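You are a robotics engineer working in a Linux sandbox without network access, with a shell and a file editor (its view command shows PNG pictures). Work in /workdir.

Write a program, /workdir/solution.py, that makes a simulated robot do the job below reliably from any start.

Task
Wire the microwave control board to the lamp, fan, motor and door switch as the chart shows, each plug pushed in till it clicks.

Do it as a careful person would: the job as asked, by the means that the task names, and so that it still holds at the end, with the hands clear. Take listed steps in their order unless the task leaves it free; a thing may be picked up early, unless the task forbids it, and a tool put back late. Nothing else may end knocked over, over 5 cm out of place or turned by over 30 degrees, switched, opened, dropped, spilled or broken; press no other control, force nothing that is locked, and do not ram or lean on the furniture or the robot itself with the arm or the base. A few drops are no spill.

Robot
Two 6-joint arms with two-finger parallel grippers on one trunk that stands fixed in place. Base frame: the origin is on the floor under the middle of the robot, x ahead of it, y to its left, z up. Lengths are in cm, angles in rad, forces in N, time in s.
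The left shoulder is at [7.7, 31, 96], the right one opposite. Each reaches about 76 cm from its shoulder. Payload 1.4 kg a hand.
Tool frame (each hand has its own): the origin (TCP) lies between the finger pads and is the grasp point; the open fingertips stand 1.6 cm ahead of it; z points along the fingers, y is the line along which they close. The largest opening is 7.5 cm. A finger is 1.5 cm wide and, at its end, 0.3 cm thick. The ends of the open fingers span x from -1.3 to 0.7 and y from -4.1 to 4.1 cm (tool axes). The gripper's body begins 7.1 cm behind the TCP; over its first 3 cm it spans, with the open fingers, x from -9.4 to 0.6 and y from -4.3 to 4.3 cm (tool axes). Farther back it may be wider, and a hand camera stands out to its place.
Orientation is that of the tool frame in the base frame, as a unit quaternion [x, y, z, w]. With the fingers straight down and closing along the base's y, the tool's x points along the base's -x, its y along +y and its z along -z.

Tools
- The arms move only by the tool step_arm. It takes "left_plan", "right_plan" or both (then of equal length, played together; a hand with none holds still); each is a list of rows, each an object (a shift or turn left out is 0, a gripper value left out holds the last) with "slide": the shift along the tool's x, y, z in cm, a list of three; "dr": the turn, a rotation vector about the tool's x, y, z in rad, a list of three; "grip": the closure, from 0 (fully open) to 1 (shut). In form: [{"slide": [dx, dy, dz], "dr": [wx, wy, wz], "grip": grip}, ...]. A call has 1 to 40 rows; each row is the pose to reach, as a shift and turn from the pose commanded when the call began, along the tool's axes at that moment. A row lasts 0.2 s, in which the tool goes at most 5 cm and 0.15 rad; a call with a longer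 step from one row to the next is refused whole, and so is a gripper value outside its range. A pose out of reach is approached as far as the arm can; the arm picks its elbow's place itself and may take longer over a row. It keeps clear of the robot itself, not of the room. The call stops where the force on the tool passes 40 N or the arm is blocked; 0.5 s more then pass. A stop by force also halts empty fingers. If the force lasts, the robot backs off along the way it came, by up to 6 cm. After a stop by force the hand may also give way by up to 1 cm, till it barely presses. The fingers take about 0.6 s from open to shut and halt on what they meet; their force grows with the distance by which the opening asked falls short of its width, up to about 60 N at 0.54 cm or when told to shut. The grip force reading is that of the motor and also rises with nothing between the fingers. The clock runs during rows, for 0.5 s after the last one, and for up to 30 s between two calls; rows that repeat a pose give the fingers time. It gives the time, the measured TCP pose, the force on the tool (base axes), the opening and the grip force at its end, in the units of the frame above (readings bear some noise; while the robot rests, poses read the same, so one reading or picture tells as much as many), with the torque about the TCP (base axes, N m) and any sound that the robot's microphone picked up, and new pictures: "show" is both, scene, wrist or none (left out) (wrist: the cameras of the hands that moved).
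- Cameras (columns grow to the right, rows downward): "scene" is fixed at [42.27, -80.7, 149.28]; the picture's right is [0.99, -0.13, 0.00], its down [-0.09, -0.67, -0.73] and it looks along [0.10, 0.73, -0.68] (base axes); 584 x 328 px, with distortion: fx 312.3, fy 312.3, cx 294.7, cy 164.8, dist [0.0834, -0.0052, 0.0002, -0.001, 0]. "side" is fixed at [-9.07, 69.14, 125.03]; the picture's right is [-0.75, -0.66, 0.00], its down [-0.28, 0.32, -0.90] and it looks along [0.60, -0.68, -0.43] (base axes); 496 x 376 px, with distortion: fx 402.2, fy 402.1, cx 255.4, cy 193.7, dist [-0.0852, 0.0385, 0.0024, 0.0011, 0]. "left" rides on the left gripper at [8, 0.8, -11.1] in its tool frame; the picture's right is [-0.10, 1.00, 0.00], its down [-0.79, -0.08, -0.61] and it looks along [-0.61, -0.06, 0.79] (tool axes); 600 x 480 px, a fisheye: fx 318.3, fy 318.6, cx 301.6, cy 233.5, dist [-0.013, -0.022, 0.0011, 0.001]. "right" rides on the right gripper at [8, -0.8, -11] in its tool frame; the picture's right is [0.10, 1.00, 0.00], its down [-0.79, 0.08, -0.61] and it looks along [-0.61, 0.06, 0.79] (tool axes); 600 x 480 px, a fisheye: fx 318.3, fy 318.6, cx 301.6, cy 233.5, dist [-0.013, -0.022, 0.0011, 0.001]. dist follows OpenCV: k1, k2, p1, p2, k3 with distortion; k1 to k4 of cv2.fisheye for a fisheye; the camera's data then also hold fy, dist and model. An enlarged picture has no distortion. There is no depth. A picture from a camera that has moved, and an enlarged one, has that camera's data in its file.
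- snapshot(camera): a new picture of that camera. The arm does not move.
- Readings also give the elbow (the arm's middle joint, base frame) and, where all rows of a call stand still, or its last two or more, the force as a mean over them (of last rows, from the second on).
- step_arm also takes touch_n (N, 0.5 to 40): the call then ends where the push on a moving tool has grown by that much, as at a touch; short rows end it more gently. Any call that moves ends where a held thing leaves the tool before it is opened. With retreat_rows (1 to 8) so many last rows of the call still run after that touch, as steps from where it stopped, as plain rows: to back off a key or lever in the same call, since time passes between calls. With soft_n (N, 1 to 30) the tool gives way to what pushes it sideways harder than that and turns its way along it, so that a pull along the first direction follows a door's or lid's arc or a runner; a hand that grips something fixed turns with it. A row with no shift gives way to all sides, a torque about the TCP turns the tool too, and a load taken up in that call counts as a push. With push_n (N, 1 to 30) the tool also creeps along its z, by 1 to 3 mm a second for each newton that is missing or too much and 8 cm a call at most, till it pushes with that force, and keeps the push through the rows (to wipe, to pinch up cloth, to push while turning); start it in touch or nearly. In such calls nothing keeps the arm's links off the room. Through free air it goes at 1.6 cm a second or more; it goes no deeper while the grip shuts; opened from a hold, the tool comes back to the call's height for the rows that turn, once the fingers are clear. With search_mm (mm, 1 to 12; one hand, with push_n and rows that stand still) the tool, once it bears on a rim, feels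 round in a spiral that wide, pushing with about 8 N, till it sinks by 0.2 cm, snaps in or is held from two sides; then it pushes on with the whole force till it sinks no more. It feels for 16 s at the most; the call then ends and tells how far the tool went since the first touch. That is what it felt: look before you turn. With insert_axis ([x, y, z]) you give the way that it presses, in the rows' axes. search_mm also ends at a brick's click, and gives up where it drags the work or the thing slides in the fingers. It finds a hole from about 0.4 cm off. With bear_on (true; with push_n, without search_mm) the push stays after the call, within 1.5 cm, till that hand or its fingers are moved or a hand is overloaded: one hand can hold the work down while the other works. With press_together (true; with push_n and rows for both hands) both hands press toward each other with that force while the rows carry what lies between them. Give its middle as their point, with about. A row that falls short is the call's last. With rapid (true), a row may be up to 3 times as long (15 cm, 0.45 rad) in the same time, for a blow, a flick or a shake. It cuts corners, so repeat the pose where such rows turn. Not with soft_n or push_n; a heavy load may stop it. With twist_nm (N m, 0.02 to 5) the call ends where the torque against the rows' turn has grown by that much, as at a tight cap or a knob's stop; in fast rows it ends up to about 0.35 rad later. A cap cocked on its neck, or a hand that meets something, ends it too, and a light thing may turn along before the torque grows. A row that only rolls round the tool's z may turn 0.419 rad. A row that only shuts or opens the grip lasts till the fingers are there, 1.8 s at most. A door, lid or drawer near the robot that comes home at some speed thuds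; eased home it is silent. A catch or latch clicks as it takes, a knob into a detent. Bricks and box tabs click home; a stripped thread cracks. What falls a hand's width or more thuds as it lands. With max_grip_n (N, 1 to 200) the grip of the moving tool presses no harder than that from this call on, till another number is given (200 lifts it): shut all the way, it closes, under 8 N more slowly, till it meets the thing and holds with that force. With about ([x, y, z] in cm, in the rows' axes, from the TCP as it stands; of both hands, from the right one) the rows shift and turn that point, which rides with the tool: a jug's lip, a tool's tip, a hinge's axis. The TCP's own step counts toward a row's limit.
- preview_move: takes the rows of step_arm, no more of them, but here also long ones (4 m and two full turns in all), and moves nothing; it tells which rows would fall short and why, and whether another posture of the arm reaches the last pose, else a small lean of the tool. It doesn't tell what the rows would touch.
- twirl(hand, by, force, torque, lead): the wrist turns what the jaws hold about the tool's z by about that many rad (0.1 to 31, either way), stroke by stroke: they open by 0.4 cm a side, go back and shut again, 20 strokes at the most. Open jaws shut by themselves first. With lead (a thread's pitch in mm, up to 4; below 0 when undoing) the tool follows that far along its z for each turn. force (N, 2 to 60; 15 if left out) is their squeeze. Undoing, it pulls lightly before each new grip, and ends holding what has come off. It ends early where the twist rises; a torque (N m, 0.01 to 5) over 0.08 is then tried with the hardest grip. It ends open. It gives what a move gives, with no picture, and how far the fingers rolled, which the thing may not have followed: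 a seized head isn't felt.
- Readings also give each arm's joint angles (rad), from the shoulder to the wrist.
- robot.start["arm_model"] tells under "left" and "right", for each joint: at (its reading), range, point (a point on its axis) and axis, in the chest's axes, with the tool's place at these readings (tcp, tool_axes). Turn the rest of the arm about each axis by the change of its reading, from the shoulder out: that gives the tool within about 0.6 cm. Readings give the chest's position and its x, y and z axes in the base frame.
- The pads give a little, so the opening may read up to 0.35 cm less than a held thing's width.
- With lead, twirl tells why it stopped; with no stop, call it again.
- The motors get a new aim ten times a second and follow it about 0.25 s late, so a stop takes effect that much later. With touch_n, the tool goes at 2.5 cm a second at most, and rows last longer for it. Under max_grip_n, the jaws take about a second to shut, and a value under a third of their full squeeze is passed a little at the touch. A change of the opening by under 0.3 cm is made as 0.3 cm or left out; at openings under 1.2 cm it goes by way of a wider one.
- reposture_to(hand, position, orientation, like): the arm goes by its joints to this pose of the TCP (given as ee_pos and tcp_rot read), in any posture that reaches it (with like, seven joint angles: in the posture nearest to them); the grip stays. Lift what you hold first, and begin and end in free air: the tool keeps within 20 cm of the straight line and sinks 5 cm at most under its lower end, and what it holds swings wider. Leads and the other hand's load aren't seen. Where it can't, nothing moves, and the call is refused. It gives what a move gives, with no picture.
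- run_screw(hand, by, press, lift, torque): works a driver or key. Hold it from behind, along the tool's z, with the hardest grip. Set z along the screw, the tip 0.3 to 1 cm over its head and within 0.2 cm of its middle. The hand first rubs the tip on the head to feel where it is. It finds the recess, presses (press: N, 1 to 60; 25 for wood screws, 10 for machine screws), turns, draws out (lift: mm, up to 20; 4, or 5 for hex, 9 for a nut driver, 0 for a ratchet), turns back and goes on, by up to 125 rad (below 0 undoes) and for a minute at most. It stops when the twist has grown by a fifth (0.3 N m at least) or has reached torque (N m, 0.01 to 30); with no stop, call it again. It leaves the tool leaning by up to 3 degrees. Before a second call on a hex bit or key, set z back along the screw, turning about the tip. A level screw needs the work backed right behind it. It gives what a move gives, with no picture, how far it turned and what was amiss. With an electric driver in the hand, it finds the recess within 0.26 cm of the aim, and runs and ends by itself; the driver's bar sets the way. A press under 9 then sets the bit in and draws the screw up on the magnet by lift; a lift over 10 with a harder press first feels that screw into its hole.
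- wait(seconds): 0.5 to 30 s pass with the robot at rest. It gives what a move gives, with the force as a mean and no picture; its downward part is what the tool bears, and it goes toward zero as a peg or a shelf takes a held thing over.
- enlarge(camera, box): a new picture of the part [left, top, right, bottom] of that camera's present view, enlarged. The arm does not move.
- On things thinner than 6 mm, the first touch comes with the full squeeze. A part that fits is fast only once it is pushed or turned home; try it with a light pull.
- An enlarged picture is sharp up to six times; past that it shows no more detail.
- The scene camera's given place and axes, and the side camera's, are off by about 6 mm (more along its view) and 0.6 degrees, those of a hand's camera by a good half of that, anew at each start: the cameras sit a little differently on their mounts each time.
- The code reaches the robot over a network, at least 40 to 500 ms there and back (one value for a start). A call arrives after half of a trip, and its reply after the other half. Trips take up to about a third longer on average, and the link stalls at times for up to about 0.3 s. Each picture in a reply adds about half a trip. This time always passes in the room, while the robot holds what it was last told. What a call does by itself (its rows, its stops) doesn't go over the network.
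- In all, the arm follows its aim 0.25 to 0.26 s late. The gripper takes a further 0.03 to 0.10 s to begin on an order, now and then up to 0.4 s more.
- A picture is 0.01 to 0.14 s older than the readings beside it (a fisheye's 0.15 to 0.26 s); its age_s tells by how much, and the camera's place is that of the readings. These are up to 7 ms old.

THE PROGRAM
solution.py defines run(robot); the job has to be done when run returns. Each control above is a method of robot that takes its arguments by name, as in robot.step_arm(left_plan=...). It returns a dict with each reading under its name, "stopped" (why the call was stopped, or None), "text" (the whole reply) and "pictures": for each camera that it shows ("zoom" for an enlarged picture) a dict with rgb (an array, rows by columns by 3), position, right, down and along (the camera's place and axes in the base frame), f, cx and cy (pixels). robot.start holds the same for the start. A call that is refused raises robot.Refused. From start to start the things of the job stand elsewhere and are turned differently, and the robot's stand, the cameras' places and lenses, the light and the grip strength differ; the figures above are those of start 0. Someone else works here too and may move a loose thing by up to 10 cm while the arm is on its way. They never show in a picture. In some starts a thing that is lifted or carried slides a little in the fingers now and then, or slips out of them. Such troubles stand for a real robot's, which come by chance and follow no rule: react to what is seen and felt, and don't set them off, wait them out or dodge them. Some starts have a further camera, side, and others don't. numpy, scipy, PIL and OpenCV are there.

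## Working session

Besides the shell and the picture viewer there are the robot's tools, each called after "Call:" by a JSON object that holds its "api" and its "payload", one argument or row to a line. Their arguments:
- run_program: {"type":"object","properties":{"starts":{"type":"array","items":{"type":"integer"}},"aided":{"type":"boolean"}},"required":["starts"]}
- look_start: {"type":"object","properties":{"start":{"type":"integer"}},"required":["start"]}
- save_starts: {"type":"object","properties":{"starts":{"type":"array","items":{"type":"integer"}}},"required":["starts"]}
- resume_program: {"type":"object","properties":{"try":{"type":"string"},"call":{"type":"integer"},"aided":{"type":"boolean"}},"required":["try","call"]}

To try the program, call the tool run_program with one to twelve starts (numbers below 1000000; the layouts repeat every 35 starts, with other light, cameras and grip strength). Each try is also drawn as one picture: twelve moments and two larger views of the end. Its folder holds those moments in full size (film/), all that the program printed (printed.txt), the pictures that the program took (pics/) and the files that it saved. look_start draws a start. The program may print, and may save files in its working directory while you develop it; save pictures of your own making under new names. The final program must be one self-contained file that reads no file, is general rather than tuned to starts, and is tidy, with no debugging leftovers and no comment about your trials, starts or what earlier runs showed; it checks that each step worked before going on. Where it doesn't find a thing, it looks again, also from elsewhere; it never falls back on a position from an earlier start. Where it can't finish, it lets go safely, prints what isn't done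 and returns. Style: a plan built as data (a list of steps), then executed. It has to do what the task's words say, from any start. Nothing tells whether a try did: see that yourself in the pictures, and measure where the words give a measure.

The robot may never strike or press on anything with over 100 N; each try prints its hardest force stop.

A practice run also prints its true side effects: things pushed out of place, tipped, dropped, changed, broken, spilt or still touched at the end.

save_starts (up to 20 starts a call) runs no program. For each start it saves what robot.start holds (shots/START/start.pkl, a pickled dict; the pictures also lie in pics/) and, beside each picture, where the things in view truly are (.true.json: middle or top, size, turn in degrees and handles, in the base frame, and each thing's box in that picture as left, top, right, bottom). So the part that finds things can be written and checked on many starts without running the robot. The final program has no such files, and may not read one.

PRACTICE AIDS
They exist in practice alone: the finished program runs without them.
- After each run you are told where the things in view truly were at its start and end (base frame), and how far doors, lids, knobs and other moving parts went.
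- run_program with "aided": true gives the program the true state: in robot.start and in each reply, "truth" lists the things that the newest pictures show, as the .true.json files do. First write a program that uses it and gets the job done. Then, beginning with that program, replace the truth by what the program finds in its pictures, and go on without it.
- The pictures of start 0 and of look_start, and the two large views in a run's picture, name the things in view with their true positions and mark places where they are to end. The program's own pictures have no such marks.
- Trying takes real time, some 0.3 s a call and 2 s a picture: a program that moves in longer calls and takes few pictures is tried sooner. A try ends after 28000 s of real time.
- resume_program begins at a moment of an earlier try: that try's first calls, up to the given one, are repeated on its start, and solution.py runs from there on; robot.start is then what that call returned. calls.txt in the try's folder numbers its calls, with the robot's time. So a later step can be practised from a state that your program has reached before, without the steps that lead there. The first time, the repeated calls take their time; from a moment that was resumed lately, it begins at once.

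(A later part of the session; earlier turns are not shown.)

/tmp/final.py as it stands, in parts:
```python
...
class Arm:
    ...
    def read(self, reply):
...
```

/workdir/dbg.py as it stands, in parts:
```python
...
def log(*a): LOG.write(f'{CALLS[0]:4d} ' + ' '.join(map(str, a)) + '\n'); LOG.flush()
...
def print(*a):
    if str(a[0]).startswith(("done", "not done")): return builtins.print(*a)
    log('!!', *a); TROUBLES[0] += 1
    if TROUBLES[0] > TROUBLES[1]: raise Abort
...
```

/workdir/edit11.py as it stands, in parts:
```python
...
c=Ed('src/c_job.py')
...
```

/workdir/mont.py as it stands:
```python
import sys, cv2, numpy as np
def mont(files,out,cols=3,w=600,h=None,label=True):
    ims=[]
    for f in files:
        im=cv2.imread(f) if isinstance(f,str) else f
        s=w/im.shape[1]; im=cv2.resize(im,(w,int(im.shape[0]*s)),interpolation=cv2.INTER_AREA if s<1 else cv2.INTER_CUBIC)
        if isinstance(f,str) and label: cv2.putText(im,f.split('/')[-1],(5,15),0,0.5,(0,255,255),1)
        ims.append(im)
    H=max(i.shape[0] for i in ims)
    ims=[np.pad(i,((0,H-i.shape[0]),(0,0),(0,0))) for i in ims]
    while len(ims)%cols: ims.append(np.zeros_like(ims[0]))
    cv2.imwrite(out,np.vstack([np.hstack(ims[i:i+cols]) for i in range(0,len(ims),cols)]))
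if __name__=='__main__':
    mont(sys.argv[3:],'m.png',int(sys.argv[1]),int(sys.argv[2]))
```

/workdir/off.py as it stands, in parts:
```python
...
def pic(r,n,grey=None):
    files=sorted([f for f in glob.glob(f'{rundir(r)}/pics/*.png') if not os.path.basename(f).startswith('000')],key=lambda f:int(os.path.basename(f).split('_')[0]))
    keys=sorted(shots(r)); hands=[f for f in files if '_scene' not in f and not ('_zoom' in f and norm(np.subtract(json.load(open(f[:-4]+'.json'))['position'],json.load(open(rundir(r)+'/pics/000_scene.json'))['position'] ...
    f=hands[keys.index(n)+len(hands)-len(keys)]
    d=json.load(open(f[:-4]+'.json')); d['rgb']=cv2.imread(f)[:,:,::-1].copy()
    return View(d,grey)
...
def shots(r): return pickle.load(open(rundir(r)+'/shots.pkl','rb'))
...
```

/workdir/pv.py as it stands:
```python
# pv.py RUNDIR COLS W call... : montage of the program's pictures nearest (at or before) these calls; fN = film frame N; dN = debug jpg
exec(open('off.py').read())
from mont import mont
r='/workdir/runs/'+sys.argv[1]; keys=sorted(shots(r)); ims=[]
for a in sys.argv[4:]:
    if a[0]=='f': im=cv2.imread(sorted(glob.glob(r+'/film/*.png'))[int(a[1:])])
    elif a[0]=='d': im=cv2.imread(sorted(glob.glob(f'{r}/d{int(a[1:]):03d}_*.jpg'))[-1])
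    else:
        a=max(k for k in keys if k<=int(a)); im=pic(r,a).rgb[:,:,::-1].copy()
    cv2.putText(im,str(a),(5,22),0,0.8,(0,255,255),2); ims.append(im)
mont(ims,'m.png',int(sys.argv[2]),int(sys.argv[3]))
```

Call:
{"api": "run_program", "payload": {
  "starts": [356,315,316,317,318,320,322,323,324,326,327,331]
}}

```text
start 356: the program ran to its end; ended at 652 s after 448 calls; force stops 0; side effects: none; picture: runs/070_start356/film.png
truly, at the start (base frame, cm): yellow harness lead middle [59.8, 33.2, 74.2]; yellow harness plug middle [70.5, 31.9, 74.6], turned -110.0 degrees; yellow harness plug middle [68.8, 27.4, 74.6], turned -110.0 degrees; blue harness lead middle [65.7, 35.2, 74.5]; blue harness plug middle [75.4, 38.8, 74.6], turned -75.0 degrees; blue harness plug middle [76.6, 34.2, 74.6], turned -76.0 degrees; red harness lead middle [47.8, -38.5, 74.2]; red harness plug middle [57.7, -42.6, 74.6], turned -126.0 degrees; red harness plug middle [54.9, -46.5, 74.6], turned -126.0 degrees; green harness lead middle [52.3, -31.9, 74.2]; green harness plug middle [62.9, -29.8, 74.6], turned -91.0 degrees; green harness plug middle [62.7, -34.6, 74.6], turned -91.0 degrees; test rig middle [53.2, -2.7, 77.6], turned -85.0 degrees
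truly, at the end (base frame, cm): yellow harness lead middle [37.9, 7.2, 76.1]; yellow harness plug middle [46.5, -1.3, 77.6], turned -86.0 degrees; yellow harness plug middle [44.9, 17.2, 77.6], turned -84.0 degrees; blue harness lead middle [38.0, 0.9, 76.1]; blue harness plug middle [46.9, -5.1, 77.6], turned -85.0 degrees; blue harness plug middle [45.6, 9.7, 77.6], turned -84.0 degrees; red harness lead middle [39.0, -7.7, 76.5]; red harness plug middle [47.9, -16.2, 77.6], turned -85.0 degrees; red harness plug middle [46.2, 2.4, 77.6], turned -85.0 degrees; green harness lead middle [40.1, -17.7, 75.8]; green harness plug middle [48.5, -23.7, 77.6], turned -86.0 degrees; green harness plug middle [47.2, -9.0, 77.6], turned -84.0 degrees
done: all eight plugs are home
in 8 calls 448 troubles 0

start 315: the program ran to its end; ended at 558 s after 459 calls; force stops 0; side effects: none; picture: runs/070_start315/film.png
truly, at the start (base frame, cm): yellow harness lead middle [43.0, 30.6, 74.2]; yellow harness plug middle [53.7, 29.7, 74.6], turned -108.0 degrees; yellow harness plug middle [52.2, 25.2, 74.6], turned -108.0 degrees; blue harness lead middle [48.6, 43.8, 74.2]; blue harness plug middle [59.3, 43.0, 74.6], turned -108.0 degrees; blue harness plug middle [57.8, 38.4, 74.6], turned -108.0 degrees; red harness lead middle [58.8, -46.8, 74.2]; red harness plug middle [67.5, -40.5, 74.6], turned -67.0 degrees; red harness plug middle [69.4, -44.9, 74.6], turned -67.0 degrees; green harness lead middle [46.0, -31.3, 74.2]; green harness plug middle [56.8, -30.5, 74.6], turned -99.0 degrees; green harness plug middle [56.0, -35.3, 74.6], turned -99.0 degrees
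truly, at the end (base frame, cm): yellow harness lead middle [39.3, 9.5, 76.2]; yellow harness plug middle [45.6, -0.6, 77.6], turned -99.0 degrees; yellow harness plug middle [48.2, 17.8, 77.6], turned -97.0 degrees; blue harness lead middle [37.2, 5.4, 76.4]; blue harness plug middle [45.1, -4.4, 77.6], turned -98.0 degrees; blue harness plug middle [47.2, 10.4, 77.6], turned -98.0 degrees; red harness lead middle [36.9, -5.1, 76.5]; red harness plug middle [43.6, -15.4, 77.6], turned -98.0 degrees; red harness plug middle [46.2, 3.1, 77.6], turned -98.0 degrees; green harness lead middle [35.2, -14.2, 75.8]; green harness plug middle [42.5, -22.8, 77.6], turned -98.0 degrees; green harness plug middle [44.6, -8.2, 77.6], turned -97.0 degrees
done: all eight plugs are home
in 8 calls 459 troubles 0

start 316: the program ran to its end; ended at 509 s after 443 calls; force stops 0; side effects: none; picture: runs/070_start316/film.png
truly, at the start (base frame, cm): yellow harness lead middle [55.6, 23.2, 74.2]; yellow harness plug middle [66.4, 23.0, 74.6], turned -104.0 degrees; yellow harness plug middle [65.2, 18.3, 74.6], turned -104.0 degrees; blue harness lead middle [52.6, 37.8, 74.2]; blue harness plug middle [62.3, 33.2, 74.6], turned -128.0 degrees; blue harness plug middle [59.3, 29.4, 74.6], turned -128.0 degrees; red harness lead middle [44.6, -52.0, 74.2]; red harness plug middle [51.8, -44.0, 74.6], turned -55.0 degrees; red harness plug middle [54.6, -47.9, 74.6], turned -55.0 degrees; green harness lead middle [51.7, -35.2, 74.2]; green harness plug middle [62.5, -35.5, 74.6], turned -105.0 degrees; green harness plug middle [61.3, -40.2, 74.6], turned -105.0 degrees
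truly, at the end (base frame, cm): yellow harness lead middle [43.1, 4.6, 76.2]; yellow harness plug middle [49.2, -5.6, 77.6], turned -100.0 degrees; yellow harness plug middle [52.2, 12.7, 77.6], turned -98.0 degrees; blue harness lead middle [40.9, 0.6, 76.5]; blue harness plug middle [48.6, -9.3, 77.6], turned -101.0 degrees; blue harness plug middle [51.0, 5.3, 77.6], turned -99.0 degrees; red harness lead middle [40.3, -9.8, 76.5]; red harness plug middle [46.7, -20.3, 77.6], turned -100.0 degrees; red harness plug middle [49.8, -1.9, 77.6], turned -99.0 degrees; green harness lead middle [38.3, -19.1, 75.9]; green harness plug middle [45.5, -27.7, 77.6], turned -100.0 degrees; green harness plug middle [47.9, -13.1, 77.6], turned -99.0 degrees
done: all eight plugs are home
in 8 calls 443 troubles 0

start 317: the program ran to its end; ended at 479 s after 386 calls; force stops 0; side effects: none; picture: runs/070_start317/film.png
truly, at the start (base frame, cm): yellow harness lead middle [41.7, 29.4, 74.2]; yellow harness plug middle [52.2, 31.6, 74.6], turned -91.0 degrees; yellow harness plug middle [52.1, 26.8, 74.6], turned -91.0 degrees; blue harness lead middle [49.2, 40.8, 74.2]; blue harness plug middle [59.5, 37.9, 74.6], turned -119.0 degrees; blue harness plug middle [57.2, 33.7, 74.6], turned -119.0 degrees; red harness lead middle [47.9, -51.0, 74.2]; red harness plug middle [55.2, -43.1, 74.6], turned -56.0 degrees; red harness plug middle [57.9, -47.1, 74.6], turned -56.0 degrees; green harness lead middle [54.5, -32.5, 74.2]; green harness plug middle [64.6, -28.8, 74.6], turned -83.0 degrees; green harness plug middle [65.2, -33.6, 74.6], turned -83.0 degrees; test rig middle [55.7, -1.5, 77.6], turned -92.0 degrees
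truly, at the end (base frame, cm): yellow harness lead middle [42.0, 10.0, 76.2]; yellow harness plug middle [49.2, 0.6, 77.6], turned -93.0 degrees; yellow harness plug middle [50.0, 19.2, 77.6], turned -91.0 degrees; blue harness lead middle [40.3, 5.6, 76.5]; blue harness plug middle [49.1, -3.2, 77.6], turned -93.0 degrees; blue harness plug middle [49.7, 11.7, 77.6], turned -92.0 degrees; red harness lead middle [40.6, -4.8, 76.6]; red harness plug middle [48.6, -14.3, 77.6], turned -93.0 degrees; red harness plug middle [49.4, 4.4, 77.6], turned -91.0 degrees; green harness lead middle [40.2, -14.0, 75.8]; green harness plug middle [48.4, -21.8, 77.6], turned -93.0 degrees; green harness plug middle [48.9, -7.0, 77.6], turned -91.0 degrees
done: all eight plugs are home
in 8 calls 386 troubles 0

start 318: the program ran to its end; ended at 525 s after 443 calls; force stops 0; side effects: none; picture: runs/070_start318/film.png
truly, at the start (base frame, cm): yellow harness lead middle [49.2, 40.0, 74.2]; yellow harness plug middle [59.7, 37.3, 74.6], turned -117.0 degrees; yellow harness plug middle [57.5, 33.1, 74.6], turned -117.0 degrees; blue harness lead middle [55.0, 35.5, 74.4]; blue harness plug middle [65.2, 36.9, 74.6], turned -93.0 degrees; blue harness plug middle [65.0, 32.1, 74.6], turned -93.0 degrees; red harness lead middle [33.5, -26.2, 74.2]; red harness plug middle [43.9, -23.6, 74.6], turned -89.0 degrees; red harness plug middle [44.0, -28.4, 74.6], turned -89.0 degrees; green harness lead middle [44.5, -27.3, 74.3]; green harness plug middle [55.5, -28.7, 74.6], turned -122.0 degrees; green harness plug middle [52.9, -32.8, 74.6], turned -122.0 degrees; test rig middle [51.6, 3.7, 77.6], turned -89.0 degrees; wiring chart middle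 [72.3, -0.7, 87.3], turned -89.0 degrees
truly, at the end (base frame, cm): yellow harness lead middle [37.1, 14.7, 76.4]; yellow harness plug middle [45.1, 5.6, 77.6], turned -90.0 degrees; yellow harness plug middle [45.0, 24.1, 77.6], turned -89.0 degrees; blue harness lead middle [36.3, 10.9, 77.1]; blue harness plug middle [45.1, 1.8, 77.6], turned -90.0 degrees; blue harness plug middle [45.0, 16.6, 77.6], turned -89.0 degrees; red harness lead middle [37.3, -0.2, 76.2]; red harness plug middle [45.3, -9.4, 77.6], turned -90.0 degrees; red harness plug middle [45.1, 9.3, 77.6], turned -88.0 degrees; green harness lead middle [36.9, -9.2, 75.9]; green harness plug middle [45.3, -16.9, 77.6], turned -90.0 degrees; green harness plug middle [45.2, -2.1, 77.6], turned -89.0 degrees
done: all eight plugs are home
in 8 calls 443 troubles 0

start 320: the program ran to its end; ended at 701 s after 429 calls; force stops 0; side effects: none; picture: runs/070_start320/film.png
truly, at the start (base frame, cm): yellow harness lead middle [45.0, 40.9, 74.2]; yellow harness plug middle [55.8, 40.7, 74.6], turned -104.0 degrees; yellow harness plug middle [54.6, 36.0, 74.6], turned -104.0 degrees; blue harness lead middle [65.1, 42.9, 74.2]; blue harness plug middle [75.1, 47.1, 74.6], turned -80.0 degrees; blue harness plug middle [75.9, 42.3, 74.6], turned -80.0 degrees; red harness lead middle [61.4, -31.6, 74.2]; red harness plug middle [72.0, -33.5, 74.6], turned -113.0 degrees; red harness plug middle [70.1, -37.9, 74.6], turned -113.0 degrees; green harness lead middle [50.3, -18.8, 74.2]; green harness plug middle [61.1, -19.7, 74.6], turned -108.0 degrees; green harness plug middle [59.6, -24.3, 74.6], turned -108.0 degrees
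truly, at the end (base frame, cm): yellow harness lead middle [44.4, 19.4, 76.4]; yellow harness plug middle [52.1, 10.5, 77.6], turned -89.0 degrees; yellow harness plug middle [51.8, 29.1, 77.6], turned -88.0 degrees; blue harness lead middle [42.9, 14.8, 76.6]; blue harness plug middle [52.2, 6.7, 77.6], turned -89.0 degrees; blue harness plug middle [51.9, 21.6, 77.6], turned -89.0 degrees; red harness lead middle [43.9, 4.7, 76.5]; red harness plug middle [52.4, -4.4, 77.6], turned -90.0 degrees; red harness plug middle [52.1, 14.3, 77.6], turned -89.0 degrees; green harness lead middle [43.9, -4.7, 75.9]; green harness plug middle [52.5, -11.9, 77.6], turned -90.0 degrees; green harness plug middle [52.2, 2.9, 77.6], turned -88.0 degrees
done: all eight plugs are home
in 8 calls 429 troubles 0

start 322: the program ran to its end; ended at 700 s after 553 calls; force stops 0; side effects: none; picture: runs/070_start322/film.png
truly, at the start (base frame, cm): yellow harness lead middle [58.2, 18.9, 74.2]; yellow harness plug middle [67.4, 24.5, 74.6], turned -72.0 degrees; yellow harness plug middle [68.9, 19.9, 74.6], turned -72.0 degrees; blue harness lead middle [58.8, 40.8, 74.2]; blue harness plug middle [67.7, 46.9, 74.6], turned -68.0 degrees; blue harness plug middle [69.5, 42.5, 74.6], turned -68.0 degrees; red harness lead middle [60.5, -40.1, 74.2]; red harness plug middle [71.0, -37.9, 74.6], turned -91.0 degrees; red harness plug middle [70.9, -42.7, 74.6], turned -91.0 degrees; green harness lead middle [45.7, -32.3, 74.2]; green harness plug middle [55.1, -27.0, 74.6], turned -73.0 degrees; green harness plug middle [56.5, -31.6, 74.6], turned -73.0 degrees; test rig middle [51.6, 3.4, 77.7], turned -85.0 degrees
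truly, at the end (base frame, cm): yellow harness lead middle [36.3, 13.0, 76.4]; yellow harness plug middle [44.8, 4.8, 77.6], turned -86.0 degrees; yellow harness plug middle [43.2, 23.3, 77.6], turned -84.0 degrees; blue harness lead middle [35.4, 8.5, 76.6]; blue harness plug middle [45.2, 1.0, 77.6], turned -85.0 degrees; blue harness plug middle [43.9, 15.8, 77.6], turned -85.0 degrees; red harness lead middle [37.1, -1.7, 76.5]; red harness plug middle [46.2, -10.0, 77.6], turned -86.0 degrees; red harness plug middle [44.5, 8.5, 77.6], turned -84.0 degrees; green harness lead middle [37.9, -10.8, 75.8]; green harness plug middle [46.9, -17.5, 77.6], turned -85.0 degrees; green harness plug middle [45.5, -2.8, 77.6], turned -83.0 degrees
done: all eight plugs are home
in 8 calls 553 troubles 2

start 323: the program ran to its end; ended at 1368 s after 1003 calls; force stops 0; side effects: hn green lead b is still touched; picture: runs/070_start323/film.png
truly, at the start (base frame, cm): yellow harness lead middle [38.7, 30.0, 74.2]; yellow harness plug middle [48.8, 33.7, 74.6], turned -83.0 degrees; yellow harness plug middle [49.4, 28.9, 74.6], turned -83.0 degrees; blue harness lead middle [49.1, 46.8, 74.2]; blue harness plug middle [59.5, 44.4, 74.6], turned -116.0 degrees; blue harness plug middle [57.4, 40.0, 74.6], turned -116.0 degrees; red harness lead middle [44.7, -42.7, 74.2]; red harness plug middle [52.9, -35.7, 74.6], turned -63.0 degrees; red harness plug middle [55.1, -40.0, 74.6], turned -63.0 degrees; green harness lead middle [52.1, -31.9, 74.2]; green harness plug middle [62.1, -29.1, 74.6], turned -80.0 degrees; green harness plug middle [63.0, -33.9, 74.6], turned -80.0 degrees; test rig middle [50.8, 0.6, 77.6], turned -88.0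 degrees; wiring chart middle [71.2, -2.5, 87.3], turned -91.0 degrees
truly, at the end (base frame, cm): yellow harness lead middle [36.4, 11.0, 76.5]; yellow harness plug middle [44.2, 2.3, 77.6], turned -92.0 degrees; yellow harness plug middle [43.6, 20.8, 77.6], turned -86.0 degrees; blue harness lead middle [35.1, 6.5, 76.5]; blue harness plug middle [44.3, -1.5, 77.6], turned -91.0 degrees; blue harness plug middle [43.9, 13.4, 77.6], turned -87.0 degrees; red harness lead middle [37.1, -4.5, 76.7]; red harness plug middle [44.9, -12.6, 77.6], turned -88.0 degrees; red harness plug middle [44.1, 6.0, 77.6], turned -87.0 degrees; green harness lead middle [35.0, -10.9, 76.4]; green harness plug middle [44.6, -5.3, 77.6], turned 92.0 degrees; green harness plug middle [38.7, -22.1, 74.9], turned -136.0 degrees; test rig middle [50.9, 0.6, 77.6], turned -88.0 degrees; wiring chart middle [71.2, -2.5, 87.3], turned -91.0 degrees
aborted
in 7 calls 1003 troubles 21

start 324: the program ran to its end; ended at 522 s after 417 calls; force stops 0; side effects: none; picture: runs/070_start324/film.png
truly, at the start (base frame, cm): yellow harness lead middle [40.5, 20.6, 74.2]; yellow harness plug middle [50.5, 24.6, 74.6], turned -81.0 degrees; yellow harness plug middle [51.2, 19.8, 74.6], turned -81.0 degrees; blue harness lead middle [41.3, 32.9, 74.2]; blue harness plug middle [51.1, 37.3, 74.6], turned -79.0 degrees; blue harness plug middle [52.1, 32.6, 74.6], turned -79.0 degrees; red harness lead middle [42.6, -46.4, 74.2]; red harness plug middle [53.0, -49.2, 74.6], turned -118.0 degrees; red harness plug middle [50.8, -53.5, 74.6], turned -118.0 degrees; green harness lead middle [49.2, -40.8, 74.2]; green harness plug middle [60.0, -40.3, 74.6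], turned -100.0 degrees; green harness plug middle [59.1, -45.0, 74.6], turned -100.0 degrees; test rig middle [51.8, -8.0, 77.6], turned -99.0 degrees
truly, at the end (base frame, cm): yellow harness lead middle [39.4, 5.0, 76.2]; yellow harness plug middle [45.6, -5.1, 77.6], turned -100.0 degrees; yellow harness plug middle [48.4, 13.2, 77.6], turned -97.0 degrees; blue harness lead middle [37.3, 0.8, 76.4]; blue harness plug middle [45.0, -8.9, 77.6], turned -99.0 degrees; blue harness plug middle [47.3, 5.9, 77.6], turned -98.0 degrees; red harness lead middle [35.8, -10.6, 76.4]; red harness plug middle [43.4, -19.9, 77.6], turned -99.0 degrees; red harness plug middle [46.2, -1.4, 77.6], turned -99.0 degrees; green harness lead middle [35.4, -18.1, 76.0]; green harness plug middle [42.2, -27.3, 77.6], turned -99.0 degrees; green harness plug middle [44.5, -12.7, 77.6], turned -98.0 degrees
done: all eight plugs are home
in 8 calls 417 troubles 0

start 326: the program ran to its end; ended at 543 s after 447 calls; force stops 0; side effects: none; picture: runs/070_start326/film.png
truly, at the start (base frame, cm): yellow harness lead middle [46.3, 32.1, 74.2]; yellow harness plug middle [56.6, 35.1, 74.6], turned -87.0 degrees; yellow harness plug middle [56.9, 30.3, 74.6], turned -87.0 degrees; blue harness lead middle [63.6, 41.8, 74.2]; blue harness plug middle [73.8, 45.3, 74.6], turned -84.0 degrees; blue harness plug middle [74.3, 40.5, 74.6], turned -84.0 degrees; red harness lead middle [54.4, -38.2, 74.2]; red harness plug middle [65.0, -36.8, 74.6], turned -96.0 degrees; red harness plug middle [64.6, -41.6, 74.6], turned -96.0 degrees; green harness lead middle [42.4, -24.5, 74.2]; green harness plug middle [53.0, -26.3, 74.6], turned -112.0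 degrees; green harness plug middle [51.2, -30.8, 74.6], turned -113.0 degrees; test rig middle [52.8, 1.0, 77.6], turned -99.0 degrees
truly, at the end (base frame, cm): yellow harness lead middle [40.5, 14.0, 76.3]; yellow harness plug middle [46.7, 3.9, 77.6], turned -99.0 degrees; yellow harness plug middle [49.5, 22.2, 77.6], turned -98.0 degrees; blue harness lead middle [38.2, 9.8, 76.5]; blue harness plug middle [46.1, 0.1, 77.6], turned -99.0 degrees; blue harness plug middle [48.3, 14.8, 77.6], turned -99.0 degrees; red harness lead middle [37.5, -0.6, 76.5]; red harness plug middle [44.4, -10.8, 77.6], turned -100.0 degrees; red harness plug middle [47.2, 7.6, 77.6], turned -98.0 degrees; green harness lead middle [36.0, -9.7, 75.9]; green harness plug middle [43.2, -18.3, 77.6], turned -100.0 degrees; green harness plug middle [45.5, -3.7, 77.6], turned -98.0 degrees
done: all eight plugs are home
in 8 calls 447 troubles 0

start 327: the program ran to its end; ended at 507 s after 398 calls; force stops 0; side effects: none; picture: runs/070_start327/film.png
truly, at the start (base frame, cm): yellow harness lead middle [44.1, 32.2, 74.2]; yellow harness plug middle [51.8, 39.7, 74.6], turned -59.0 degrees; yellow harness plug middle [54.3, 35.6, 74.6], turned -59.0 degrees; blue harness lead middle [36.2, 43.2, 74.2]; blue harness plug middle [46.4, 46.7, 74.6], turned -84.0 degrees; blue harness plug middle [46.8, 41.9, 74.6], turned -84.0 degrees; red harness lead middle [40.1, -36.4, 74.2]; red harness plug middle [49.1, -30.5, 74.6], turned -70.0 degrees; red harness plug middle [50.8, -35.0, 74.6], turned -70.0 degrees; green harness lead middle [44.1, -20.9, 74.2]; green harness plug middle [54.8, -21.6, 74.6], turned -106.0 degrees; green harness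 plug middle [53.5, -26.2, 74.6], turned -106.0 degrees; test rig middle [53.4, 5.5, 77.6], turned -86.0 degrees
truly, at the end (base frame, cm): yellow harness lead middle [38.7, 15.5, 76.4]; yellow harness plug middle [46.9, 6.9, 77.6], turned -87.0 degrees; yellow harness plug middle [45.7, 25.5, 77.6], turned -86.0 degrees; blue harness lead middle [37.5, 11.0, 76.5]; blue harness plug middle [47.1, 3.2, 77.6], turned -86.0 degrees; blue harness plug middle [46.2, 18.0, 77.6], turned -86.0 degrees; red harness lead middle [39.3, 0.8, 76.2]; red harness plug middle [47.8, -7.9, 77.6], turned -88.0 degrees; red harness plug middle [46.6, 10.7, 77.6], turned -83.0 degrees; green harness lead middle [39.5, -8.7, 75.8]; green harness plug middle [48.3, -15.4, 77.6], turned -88.0 degrees; green harness plug middle [47.4, -0.7, 77.6], turned -85.0 degrees
done: all eight plugs are home
in 8 calls 398 troubles 0

start 331: the program ran to its end; ended at 592 s after 468 calls; force stops 0; side effects: none; picture: runs/070_start331/film.png
truly, at the start (base frame, cm): yellow harness lead middle [52.3, 24.6, 74.2]; yellow harness plug middle [63.0, 23.1, 74.6], turned -111.0 degrees; yellow harness plug middle [61.2, 18.6, 74.6], turned -111.0 degrees; blue harness lead middle [52.0, 34.6, 74.2]; blue harness plug middle [62.7, 35.7, 74.6], turned -97.0 degrees; blue harness plug middle [62.1, 31.0, 74.6], turned -97.0 degrees; red harness lead middle [42.6, -42.8, 74.2]; red harness plug middle [52.9, -46.0, 74.6], turned -120.0 degrees; red harness plug middle [50.5, -50.1, 74.6], turned -120.0 degrees; green harness lead middle [47.8, -44.3, 75.0]; green harness plug middle [56.9, -39.1, 74.6], turned -73.0 degrees; green harness plug middle [58.3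, -43.6, 74.6], turned -73.0 degrees; test rig middle [53.1, -8.7, 77.6], turned -77.0 degrees
truly, at the end (base frame, cm): yellow harness lead middle [36.0, -1.1, 76.5]; yellow harness plug middle [46.3, -8.4, 77.6], turned -77.0 degrees; yellow harness plug middle [41.9, 9.7, 77.6], turned -75.0 degrees; blue harness lead middle [36.6, -6.1, 76.4]; blue harness plug middle [47.2, -12.1, 77.6], turned -78.0 degrees; blue harness plug middle [43.7, 2.4, 77.6], turned -75.0 degrees; red harness lead middle [39.3, -16.4, 76.6]; red harness plug middle [49.8, -22.9, 77.6], turned -77.0 degrees; red harness plug middle [45.4, -4.7, 77.6], turned -76.0 degrees; green harness lead middle [42.0, -23.4, 77.0]; green harness plug middle [51.6, -30.2, 77.6], turned -77.0 degrees; green harness plug middle [48.1, -15.8, 77.6], turned -76.0 degrees
done: all eight plugs are home
in 8 calls 468 troubles 0
```

```bash
cd /workdir; grep -H '!!\|\*\*' runs/070_*/log.txt | cut -c6-200
```

```text
070_start322/log.txt: 142 !! setback (advance): the plug has slid in the fingers
070_start322/log.txt: 482 !! setback (advance): the plug has slid in the fingers
070_start323/log.txt:  55 !! setback (advance): the fingers didn't close on the plug
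070_start323/log.txt:  69 !! setback (advance): the fingers didn't close on the plug
070_start323/log.txt:  84 !! setback (advance): the fingers didn't close on the plug
070_start323/log.txt:  99 !! setback (advance): the fingers didn't close on the plug
070_start323/log.txt: 157 **  step_arm stopped in row 4 (right hand): the held thing left the tool; the commanded pose is now the measured one 
070_start323/log.txt: 158 !! setback (advance): the right arm stopped in row 4 (right hand): the held thing left the tool; the commanded pose is now the measured one
070_start323/log.txt: 207 !! setback (advance): the lead is out of reach
070_start323/log.txt: 222 **  step_arm None heard: pop
070_start323/log.txt: 261 **  step_arm stopped in row 4 (right hand): the held thing left the tool; the commanded pose is now the measured one 
070_start323/log.txt: 262 !! setback (advance): the right arm stopped in row 4 (right hand): the held thing left the tool; the commanded pose is now the measured one
070_start323/log.txt: 298 **  step_arm stopped in row 4 (right hand): the held thing left the tool; the commanded pose is now the measured one 
070_start323/log.txt: 300 !! setback (advance): the plug is not well between the fingers
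070_start323/log.txt: 317 !! setback (advance): the fingers didn't close on the plug
070_start323/log.txt: 410 !! setback (advance): the fingers didn't close on the plug
070_start323/log.txt: 474 !! setback (advance): the fingers didn't close on the plug
070_start323/log.txt: 490 !! setback (advance): the fingers didn't close on the plug
070_start323/log.txt: 504 !! setback (advance): the fingers didn't close on the plug
070_start323/log.txt: 612 !! setback (advance): the plug has slid in the fingers
070_start323/log.txt: 862 !! setback (advance): the fingers didn't close on the plug
070_start323/log.txt: 887 !! setback (advance): the fingers didn't close on the plug
070_start323/log.txt: 906 !! setback (advance): the fingers didn't close on the plug
070_start323/log.txt: 928 !! setback (advance): the fingers didn't close on the plug
070_start323/log.txt: 965 !! setback (advance): the fingers didn't close on the plug
070_start323/log.txt: 986 !! setback (advance): the fingers didn't close on the plug
070_start323/log.txt:1003 !! setback (advance): the fingers didn't close on the plug
```

```bash
cd /workdir && awk '$1<=160' runs/070_start323/log.txt | grep -v " rig \[" | cut -c1-160 | head -90; python3 pv.py 070_start323 4 400 7 8 38 46 50 53 60 67 82 97 105 130
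```

```text
  13   edge {'left': 48, 'right': 59.0}
  14   entangled {'green': 0, 'red': 0} {'green': 1.7386467739176996, 'red': 8.457082684282943}
  14   clear [ 48.  -30.  -69.2] [ 34.  -30.  -70.7] 71 0.0
  14   hoist green [ 44.95 -32.97 -63.2 ] [-0.  -8.6 -0. ] 10
  18   lead 3.5 [ 44.92 -32.99 -63.2 ]
  20   lead 1.2 [ 44.84 -33.08 -63.2 ]
  25   pinched -1.1 0.21 [0.07 0.21 1.08] [0.39 0.68 2.62]
  27   landed 0.18 [-0.02  0.1  -0.08] [ 2.59  0.67 -1.41]
  32   edge {'left': 48, 'right': 59.0}
  32   found {'green': ('right', 14.850756151051392), 'red': ('right', 25.62921503187549)} False
  36 left mount [  7.94   0.86 -11.1 ] [  7.42   0.95 -10.09]
  40   edge {'left': 63.5, 'right': 59.0}
  40   found {'green': ('right', 14.850756151051392), 'red': ('right', 25.62921503187549), 'yellow': ('left', 14.021716026812655), 'blue': ('left', 36.605157313
  43   edge {'left': 63.5, 'right': 59.0}
  43   remote green 19.3 False True
  43 ==== connect {'colour': 'green', 'socket': 7, 'side': 'right'} 69 cpu 5 02:32:49
  46   spot [ 50.04 -33.47  74.66] 1.0 [ 50.62 -33.32  74.63   1.2    1.     7.3 ]
  47   spot [ 51.32 -28.7   74.66] 0.91 [ 51.74 -28.64  74.76   0.3    1.6    5.5 ]
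  47   crowded [ 50.61 -33.32   7.3 ] False False 2.08
  47  take insert right [ 51.8  -28.62   5.6 ] [0. 2.] (0.44, False)
  50   down 4 [ 51.78 -28.96   4.9 ] [-0.  1.] miss [-0.1  -0.31 -3.9  -0.   -0.   -0.6 ] 1.0 0
  52   down 1.2 [ 51.75 -29.22   4.4 ] [-0.  1.] miss [-0.04 -0.3  -1.17 -0.1  -0.2  -0.5 ] 0.99 0
  54   down 0 [ 51.66 -29.24   4.1 ] [-0.  2.] miss [-0.17 -0.05  0.02  0.1  -0.   -0.4 ] 0.98 0
  55   gripped 0.0
  55 !! setback (advance): the fingers didn't close on the plug
  61   spot [ 51.76 -28.54  74.66] 1.0 [ 52.54 -28.39  74.39   1.2    0.8    4.  ]
  61  take insert right [ 52.32 -28.36   4.  ] [1. 1.] (0.52, False)
  64   down 4 [ 51.89 -29.21   3.6 ] [-1.  0.] miss [-0.61 -0.73 -4.63  0.1  -0.1  -0.4 ] 1.0 0
  66   down 1.2 [ 51.73 -29.2    3.7 ] [-1.  0.] miss [-0.25  0.02 -1.22  0.3  -0.    0.2 ] 1.0 0
  68   down 0 [ 51.74 -29.16   3.8 ] [-1. -0.] miss [-0.03  0.07 -0.04  0.3  -0.1   0.2 ] 1.0 0
  69   gripped 0.0
  69 !! setback (advance): the fingers didn't close on the plug
  75   spot [ 50.05 -34.17  74.66] 0.94 [ 50.56 -34.07  74.55  -1.    -1.1    7.1 ]
  76   spot [ 51.24 -29.97  74.66] 0.95 [ 51.77 -29.87  74.47  -1.1   -0.9    4.  ]
  76   crowded [ 50.51 -34.11   7.2 ] False False 0.74
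  76  take insert right [ 51.67 -29.97   4.  ] [-1. -1.] (0.52, False)
  79   down 4 [ 51.84 -29.49   4.2 ] [-1. -0.] miss [ 0.11  0.36 -3.89 -0.1  -0.1   0.2 ] 1.0 0
  81   down 1.2 [ 51.71 -29.46   4.  ] [-1. -0.] miss [-0.06  0.03 -1.01 -0.1  -0.1  -0.  ] 1.0 0
  83   down 0 [ 51.7  -29.44   4.1 ] [-1. -1.] miss [-0.03 -0.07 -0.02 -0.1  -0.1  -0.2 ] 1.0 0
  84   gripped 0.0
  84 !! setback (advance): the fingers didn't close on the plug
  90   spot [ 51.3  -33.26  74.66] 0.93 [ 51.77 -33.23  74.49  -1.1    0.1    7.  ]
  91   spot [ 52.31 -29.17  74.66] 0.95 [ 52.89 -29.09  74.54  -0.1    0.4    4.3 ]
  91   crowded [ 51.65 -33.08   7.  ] False False 0.58
  91  take insert right [ 51.65 -33.08   7.  ] [-1.  0.] (0.44, False)
  94   down 4 [ 50.53 -33.98   7.  ] [-1.  1.] miss [-1.18 -0.69 -4.37  0.3  -0.2   0.4 ] 1.0 0
  96   down 1.2 [ 50.39 -33.91   7.2 ] [-1.  1.] miss [-0.22  0.14 -1.26  0.3   0.    0.4 ] 0.98 0
  98   down 0 [ 50.39 -33.86   7.1 ] [-1.  1.] miss [ 0.04  0.16  0.07  0.3  -0.2   0.3 ] 1.0 0
  99   gripped 0.0
  99 !! setback (advance): the fingers didn't close on the plug
 105   spot [ 50.43 -33.58  74.66] 0.92 [ 51.06 -33.5   74.36   0.2   -0.6    8.4 ]
 106   spot [ 51.39 -29.58  74.66] 0.94 [ 52.21 -29.43  74.35   1.4    1.     4.4 ]
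 106  take insert right [ 50.96 -33.42   8.4 ] [ 0. -1.] (0.52, False)
 109   down 4 [ 50.5  -33.78   7.9 ] [-0.  1.] miss [-0.46 -0.19 -4.25  0.3  -0.1  -0.5 ] 1.0 0
 111   down 1.2 [ 50.35 -33.82   7.4 ] [-0.  1.] miss [-0.09 -0.02 -1.2   0.   -0.1  -0.5 ] 0.98 0
 114   down 0 [ 50.47 -33.8    7.8 ] [ 0. -0.] miss [ 0.13  0.1   0.02 -0.1   0.1   0.4 ] 0.93 1
 115   gripped 1.38
 117   held [ 0.07 -0.47  0.09  0.5  -0.3  -0.9 ] 1.38 0.23/0.91
 120   nose None [-4.36 -0.11  0.37 -0.2  -0.3   0.2 ] -4.36 0.76 0.93/0.94 held [ 0.07  0.09 -0.3 ] 
 124   nose None [-1.39 -0.13  0.13 -1.5  -0.4  -0.5 ] -1.39 0.69 same held [ 0.07  0.09 -0.3 ] 
 130   nose None [-0.36  0.16 -0.09 -0.4  -0.3   0.4 ] -0.36 0.76 same held [ 0.07  0.09 -0.3 ] 
 136  peck [0. 0.] 4 [-0.06 -0.03  0.06]
 138   nose 0 [-0.    0.09  0.02 -0.    0.1   0.3 ] 0.09 0.52 same held [ 0.07  0.09 -0.3 ] 
 139   pulse 25 [ 0.  -0.1 -0.2]  [ 0.42 -0.09 -0.29  0.   -0.1  -0.2 ]
 142   nose None [ 0.23 -0.09 -1.38 -2.2  18.4  -0.1 ] 0.23 0.74 0.71/0.74 held [ 0.01 -0.46 18.7 ] 
 150  peck [-0.04  0.01] 4 [-0.23 -0.08 -0.08]
 152   nose 0 [ 0.   -0.13  0.15 -0.1  -0.7   0.8 ] 0.27 0.75 0.79/0.84 held [-0.02 -0.5  18.7 ] 
 153   pulse 25 [ 0.1  0.4 -0.4]  [ 0.22  0.09 -0.38  0.4   1.2  -0.1 ]
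 154   nose 2 [-3.26 -0.13 -0.    0.4   1.9  -0.4 ] 0.35 0.71 0.77/0.73 held [-0.04 -0.51 18.7 ] 
 157 **  step_arm stopped in row 4 (right hand): the held thing left the tool; the commanded pose is now the measured one 
 158 !! setback (advance): the right arm stopped in row 4 (right hand): the held thing left the tool; the commanded pose is now the measured one
```

View /workdir/m.png

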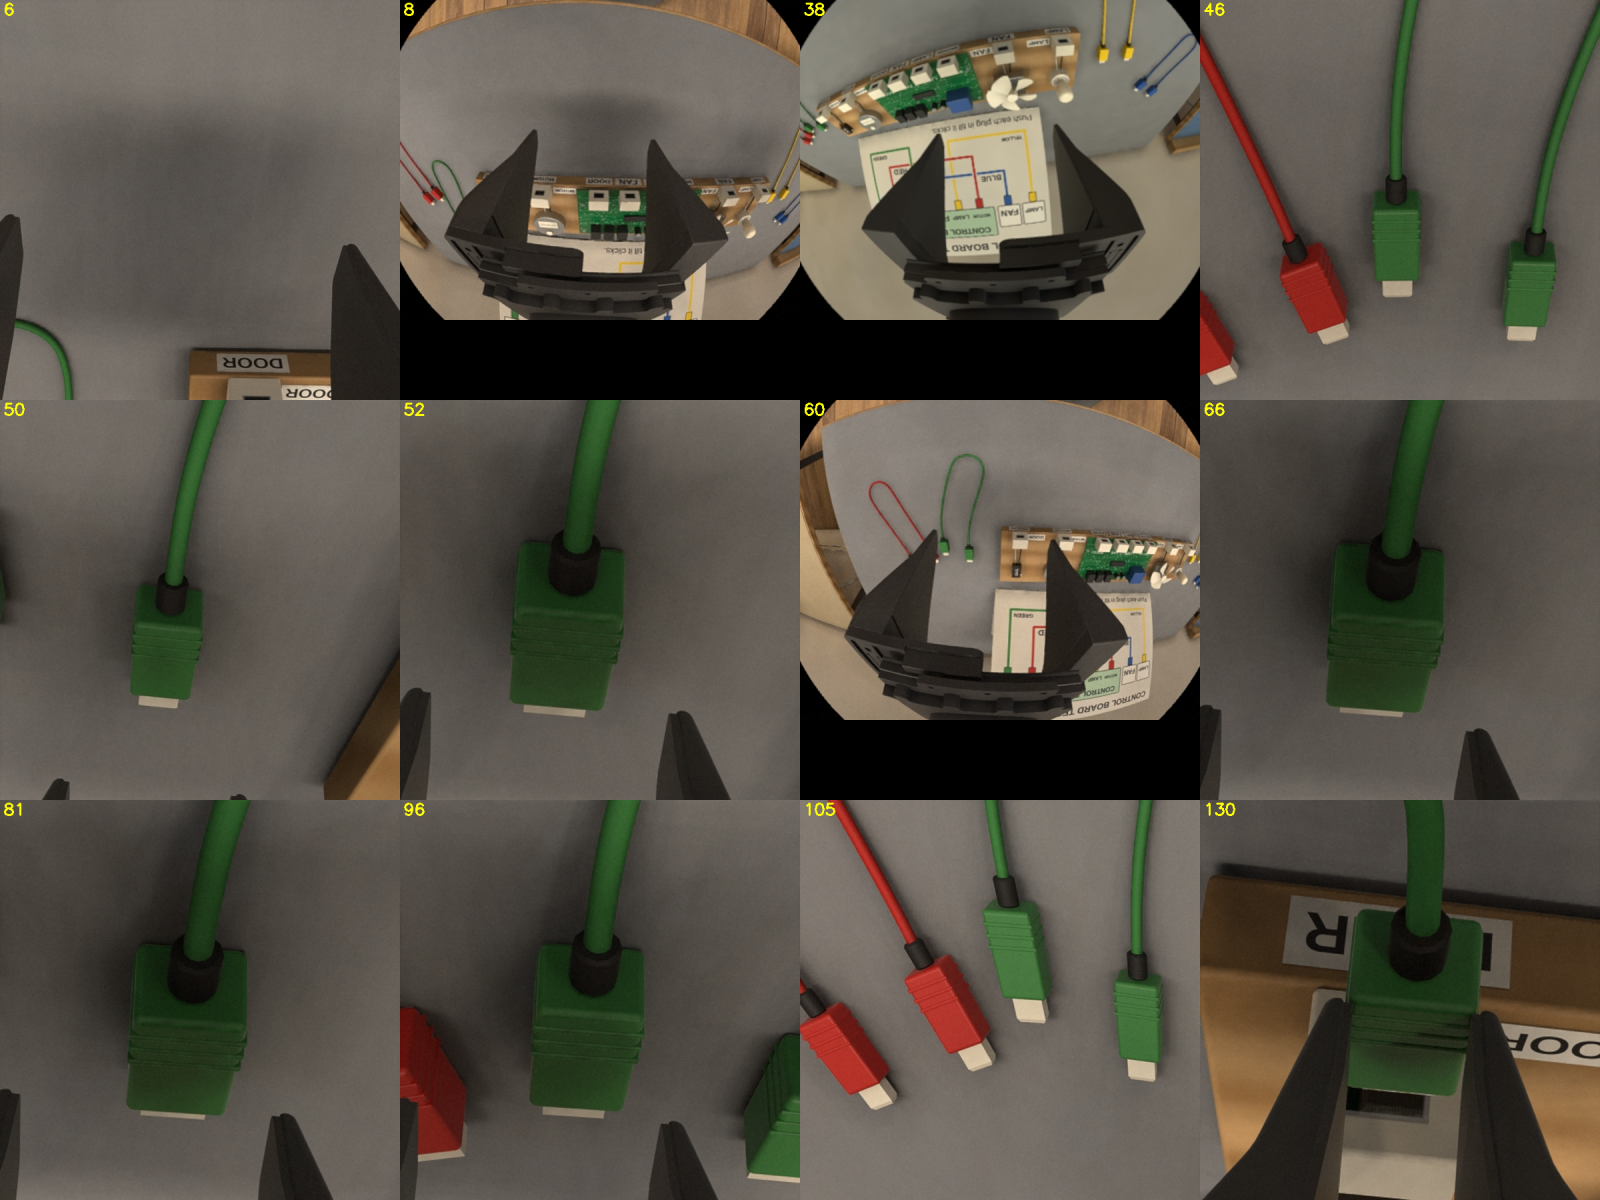

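```bash
cd /workdir && head -5 runs/070_start323/log.txt | cut -c1-160; head -12 runs/070_start323/calls.txt | tr '\n' ';'; echo; cat > t_mount.py <<'EOF'
import glob,re,numpy as np
rows=[]
for f in sorted(glob.glob('runs/0[3-9]*_start*/log.txt')):
    run=f.split('/')[1]; L=open(f).read().splitlines()
    if int(run[:3])<36 or not any('found' in l for l in L): continue
    m=[(int(l.split()[0]),l.split()[1],np.array([list(map(float,x.split())) for x in re.findall(r'\[([^\]]*)\]',l)])) for l in L if ' mount ' in l]
    if len(m)!=2 or m[0][0]>3: print(run,[(a,b,(c[1]-c[0]).round(2).tolist()) for a,b,c in m])
    rows+=[c[1]-c[0] for a,b,c in m]
r=np.array(rows); print(len(r)); print(r.mean(0).round(2), r.std(0).round(2), np.percentile(np.linalg.norm(r,axis=1),[50,90,95,99,100]).round(2))
EOF
python3 t_mount.py; ls runs/070_start323/pics | head -24 | tr '\n' ' '; grep -n -A32 "^class View" src/a_vision.py
```

```text
  11   rig [50.2  0.3  3.2] 0.0 0.77 [ 0.86 -0.08] -1.14
  13   rig [49.8   0.45  3.6 ] 0.63 0.63 [ 1.   -0.29] -1.1
  13   edge {'left': 48, 'right': 59.0}
  14   entangled {'green': 0, 'red': 0} {'green': 1.7386467739176996, 'red': 8.457082684282943}
  14   clear [ 48.  -30.  -69.2] [ 34.  -30.  -70.7] 71 0.0
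1 3.3 s step_arm;2 3.4 s snapshot;3 3.6 s enlarge;4 5.8 s step_arm;5 6.0 s snapshot;6 6.2 s enlarge;7 8.8 s step_arm;8 9.0 s snapshot;9 9.2 s enlarge;10 11.8 s step_arm;11 12.0 s snapshot;12 16.3 s step_arm;
036_start154 [(3, 'right', [-0.06, 0.08, 0.21])]
039_start220 [(3, 'right', [-1.04, 0.06, 0.91]), (6, 'right', [-1.04, 0.06, 0.92]), (9, 'right', [-1.04, 0.06, 0.91]), (36, 'left', [-0.12, -0.04, 0.29])]
070_start323 [(36, 'left', [-0.52, 0.09, 1.01])]
190
[-0.09  0.01  0.26] [0.31 0.22 0.35] [0.47 0.89 1.02 1.38 1.39]
000_left.json 000_left.png 000_right.json 000_right.png 000_scene.json 000_scene.png 000_side.json 000_side.png 002_right.json 002_right.png 003_zoom.json 003_zoom.png 006_right.json 006_right.png 007_zoom.json 007_zoom.png 009_right.json 009_right.png 010_zoom.json 010_zoom.png 013_right.json 013_right.png 015_right.json 015_right.png 98:class View:
99-    """A picture with its lens. Its tone is given against the grey of the table."""
100-
101-    def __init__(self, picture, grey=None):
102-        self.rgb = picture["rgb"]
103-        axes = np.array([picture["right"], picture["down"], picture["along"]]).T
104-        self.given = pose(Rotation.from_matrix(axes).as_matrix(), picture["position"])
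105-        self.f = np.array([picture["f"], picture.get("fy", picture["f"])])
106-        self.c = np.array([picture["cx"], picture["cy"]])
107-        self.lens = [*picture["dist"][::-1], 1] if picture.get("model") == "fisheye" else None
108-        self.scale = max(1.0, self.f[0] / 640)
109-        tone = np.log(cv2.GaussianBlur(self.rgb.astype(np.float32), (0, 0), 0.7) + 12) @ OPPONENT.T
110-        self.size = np.array(tone.shape[1::-1])
111-        if grey is None:
112-            v, u = 5 * np.array(np.nonzero(((tone[..., 0] > 2.5) & (norm(tone[..., 1:], axis=2) < 0.25))[::5, ::5]))
113-            x, y, _ = on_plane(self.given, self.ray(np.c_[u, v]), TABLE).T
114-            bench = (np.abs(x - 50) < 18) & (np.abs(y) < 62)
115-            grey = np.median(tone[v, u][bench | (bench.sum() < 100)], axis=0)
116-        self.grey, self.tone = grey, tone - grey
117-
118-    def project(self, X):
119-        if self.lens is None:
120-            return X[..., :2] / np.maximum(X[..., 2:], 1e-3) * self.f + self.c
121-        r = np.maximum(np.hypot(X[..., 0], X[..., 1]), 1e-9)
122-        a = np.minimum(np.arctan2(r, X[..., 2]), 1.4)
123-        return X[..., :2] * (a * np.polyval(self.lens, a * a) / r)[..., None] * self.f + self.c
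124-
125-    def ray(self, uv):
126-        m = (np.asarray(uv, float) - self.c) / self.f
127-        if self.lens is not None:
128-            r = a = np.maximum(norm(m, axis=-1, keepdims=True), 1e-9)
129-            for _ in range(5):
130-                a = np.minimum(r / np.polyval(self.lens, a * a), 1.4)
```

```bash
cd /workdir && cat pv.py | head -20; cat > t_cal.py <<'EOF'
import glob,re,json,pickle,sys,os,numpy as np
exec(open('pv.py').read().split("r='/workdir/runs/'")[0])
out=[]
for f in sorted(glob.glob('runs/0[3-9]*_start*/log.txt')):
    run=f.split('/')[1]; L=open(f).read().splitlines()
    if int(run[:3])<36 or not any('found' in l for l in L): continue
    r='/workdir/runs/'+run
    try: S=shots(r)
    except Exception as e: continue
    calls=[k for k in sorted(S) if S[k]['width']>7 and S[k]['camera'][2,3]<98 and S[k]['camera'][0,3]<30 and k<130 and (k-1) in S and abs(S[k]['camera'][1,3])<26 and abs(S[k]['camera'][0,3]-26)<2]
    for k in calls:
        s=S[k]
        try: view=pic(r,k)
        except Exception as e: continue
        if view.lens is not None: continue
        out.append((run,k,s['side'],s['mount'],s['width'],view.rgb,view.f,view.c,view.grey))
pickle.dump(out,open('cal.pkl','wb')); print(len(out))
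EOF
python3 t_cal.py
```

```text
# pv.py RUNDIR COLS W call... : montage of the program's pictures nearest (at or before) these calls; fN = film frame N; dN = debug jpg
exec(open('off.py').read())
from mont import mont
r='/workdir/runs/'+sys.argv[1]; keys=sorted(shots(r)); ims=[]
for a in sys.argv[4:]:
    if a[0]=='f': im=cv2.imread(sorted(glob.glob(r+'/film/*.png'))[int(a[1:])])
    elif a[0]=='d': im=cv2.imread(sorted(glob.glob(f'{r}/d{int(a[1:]):03d}_*.jpg'))[-1])
    else:
        a=max(k for k in keys if k<=int(a)); im=pic(r,a).rgb[:,:,::-1].copy()
    cv2.putText(im,str(a),(5,22),0,0.8,(0,255,255),2); ims.append(im)
mont(ims,'m.png',int(sys.argv[2]),int(sys.argv[3]))
230
```

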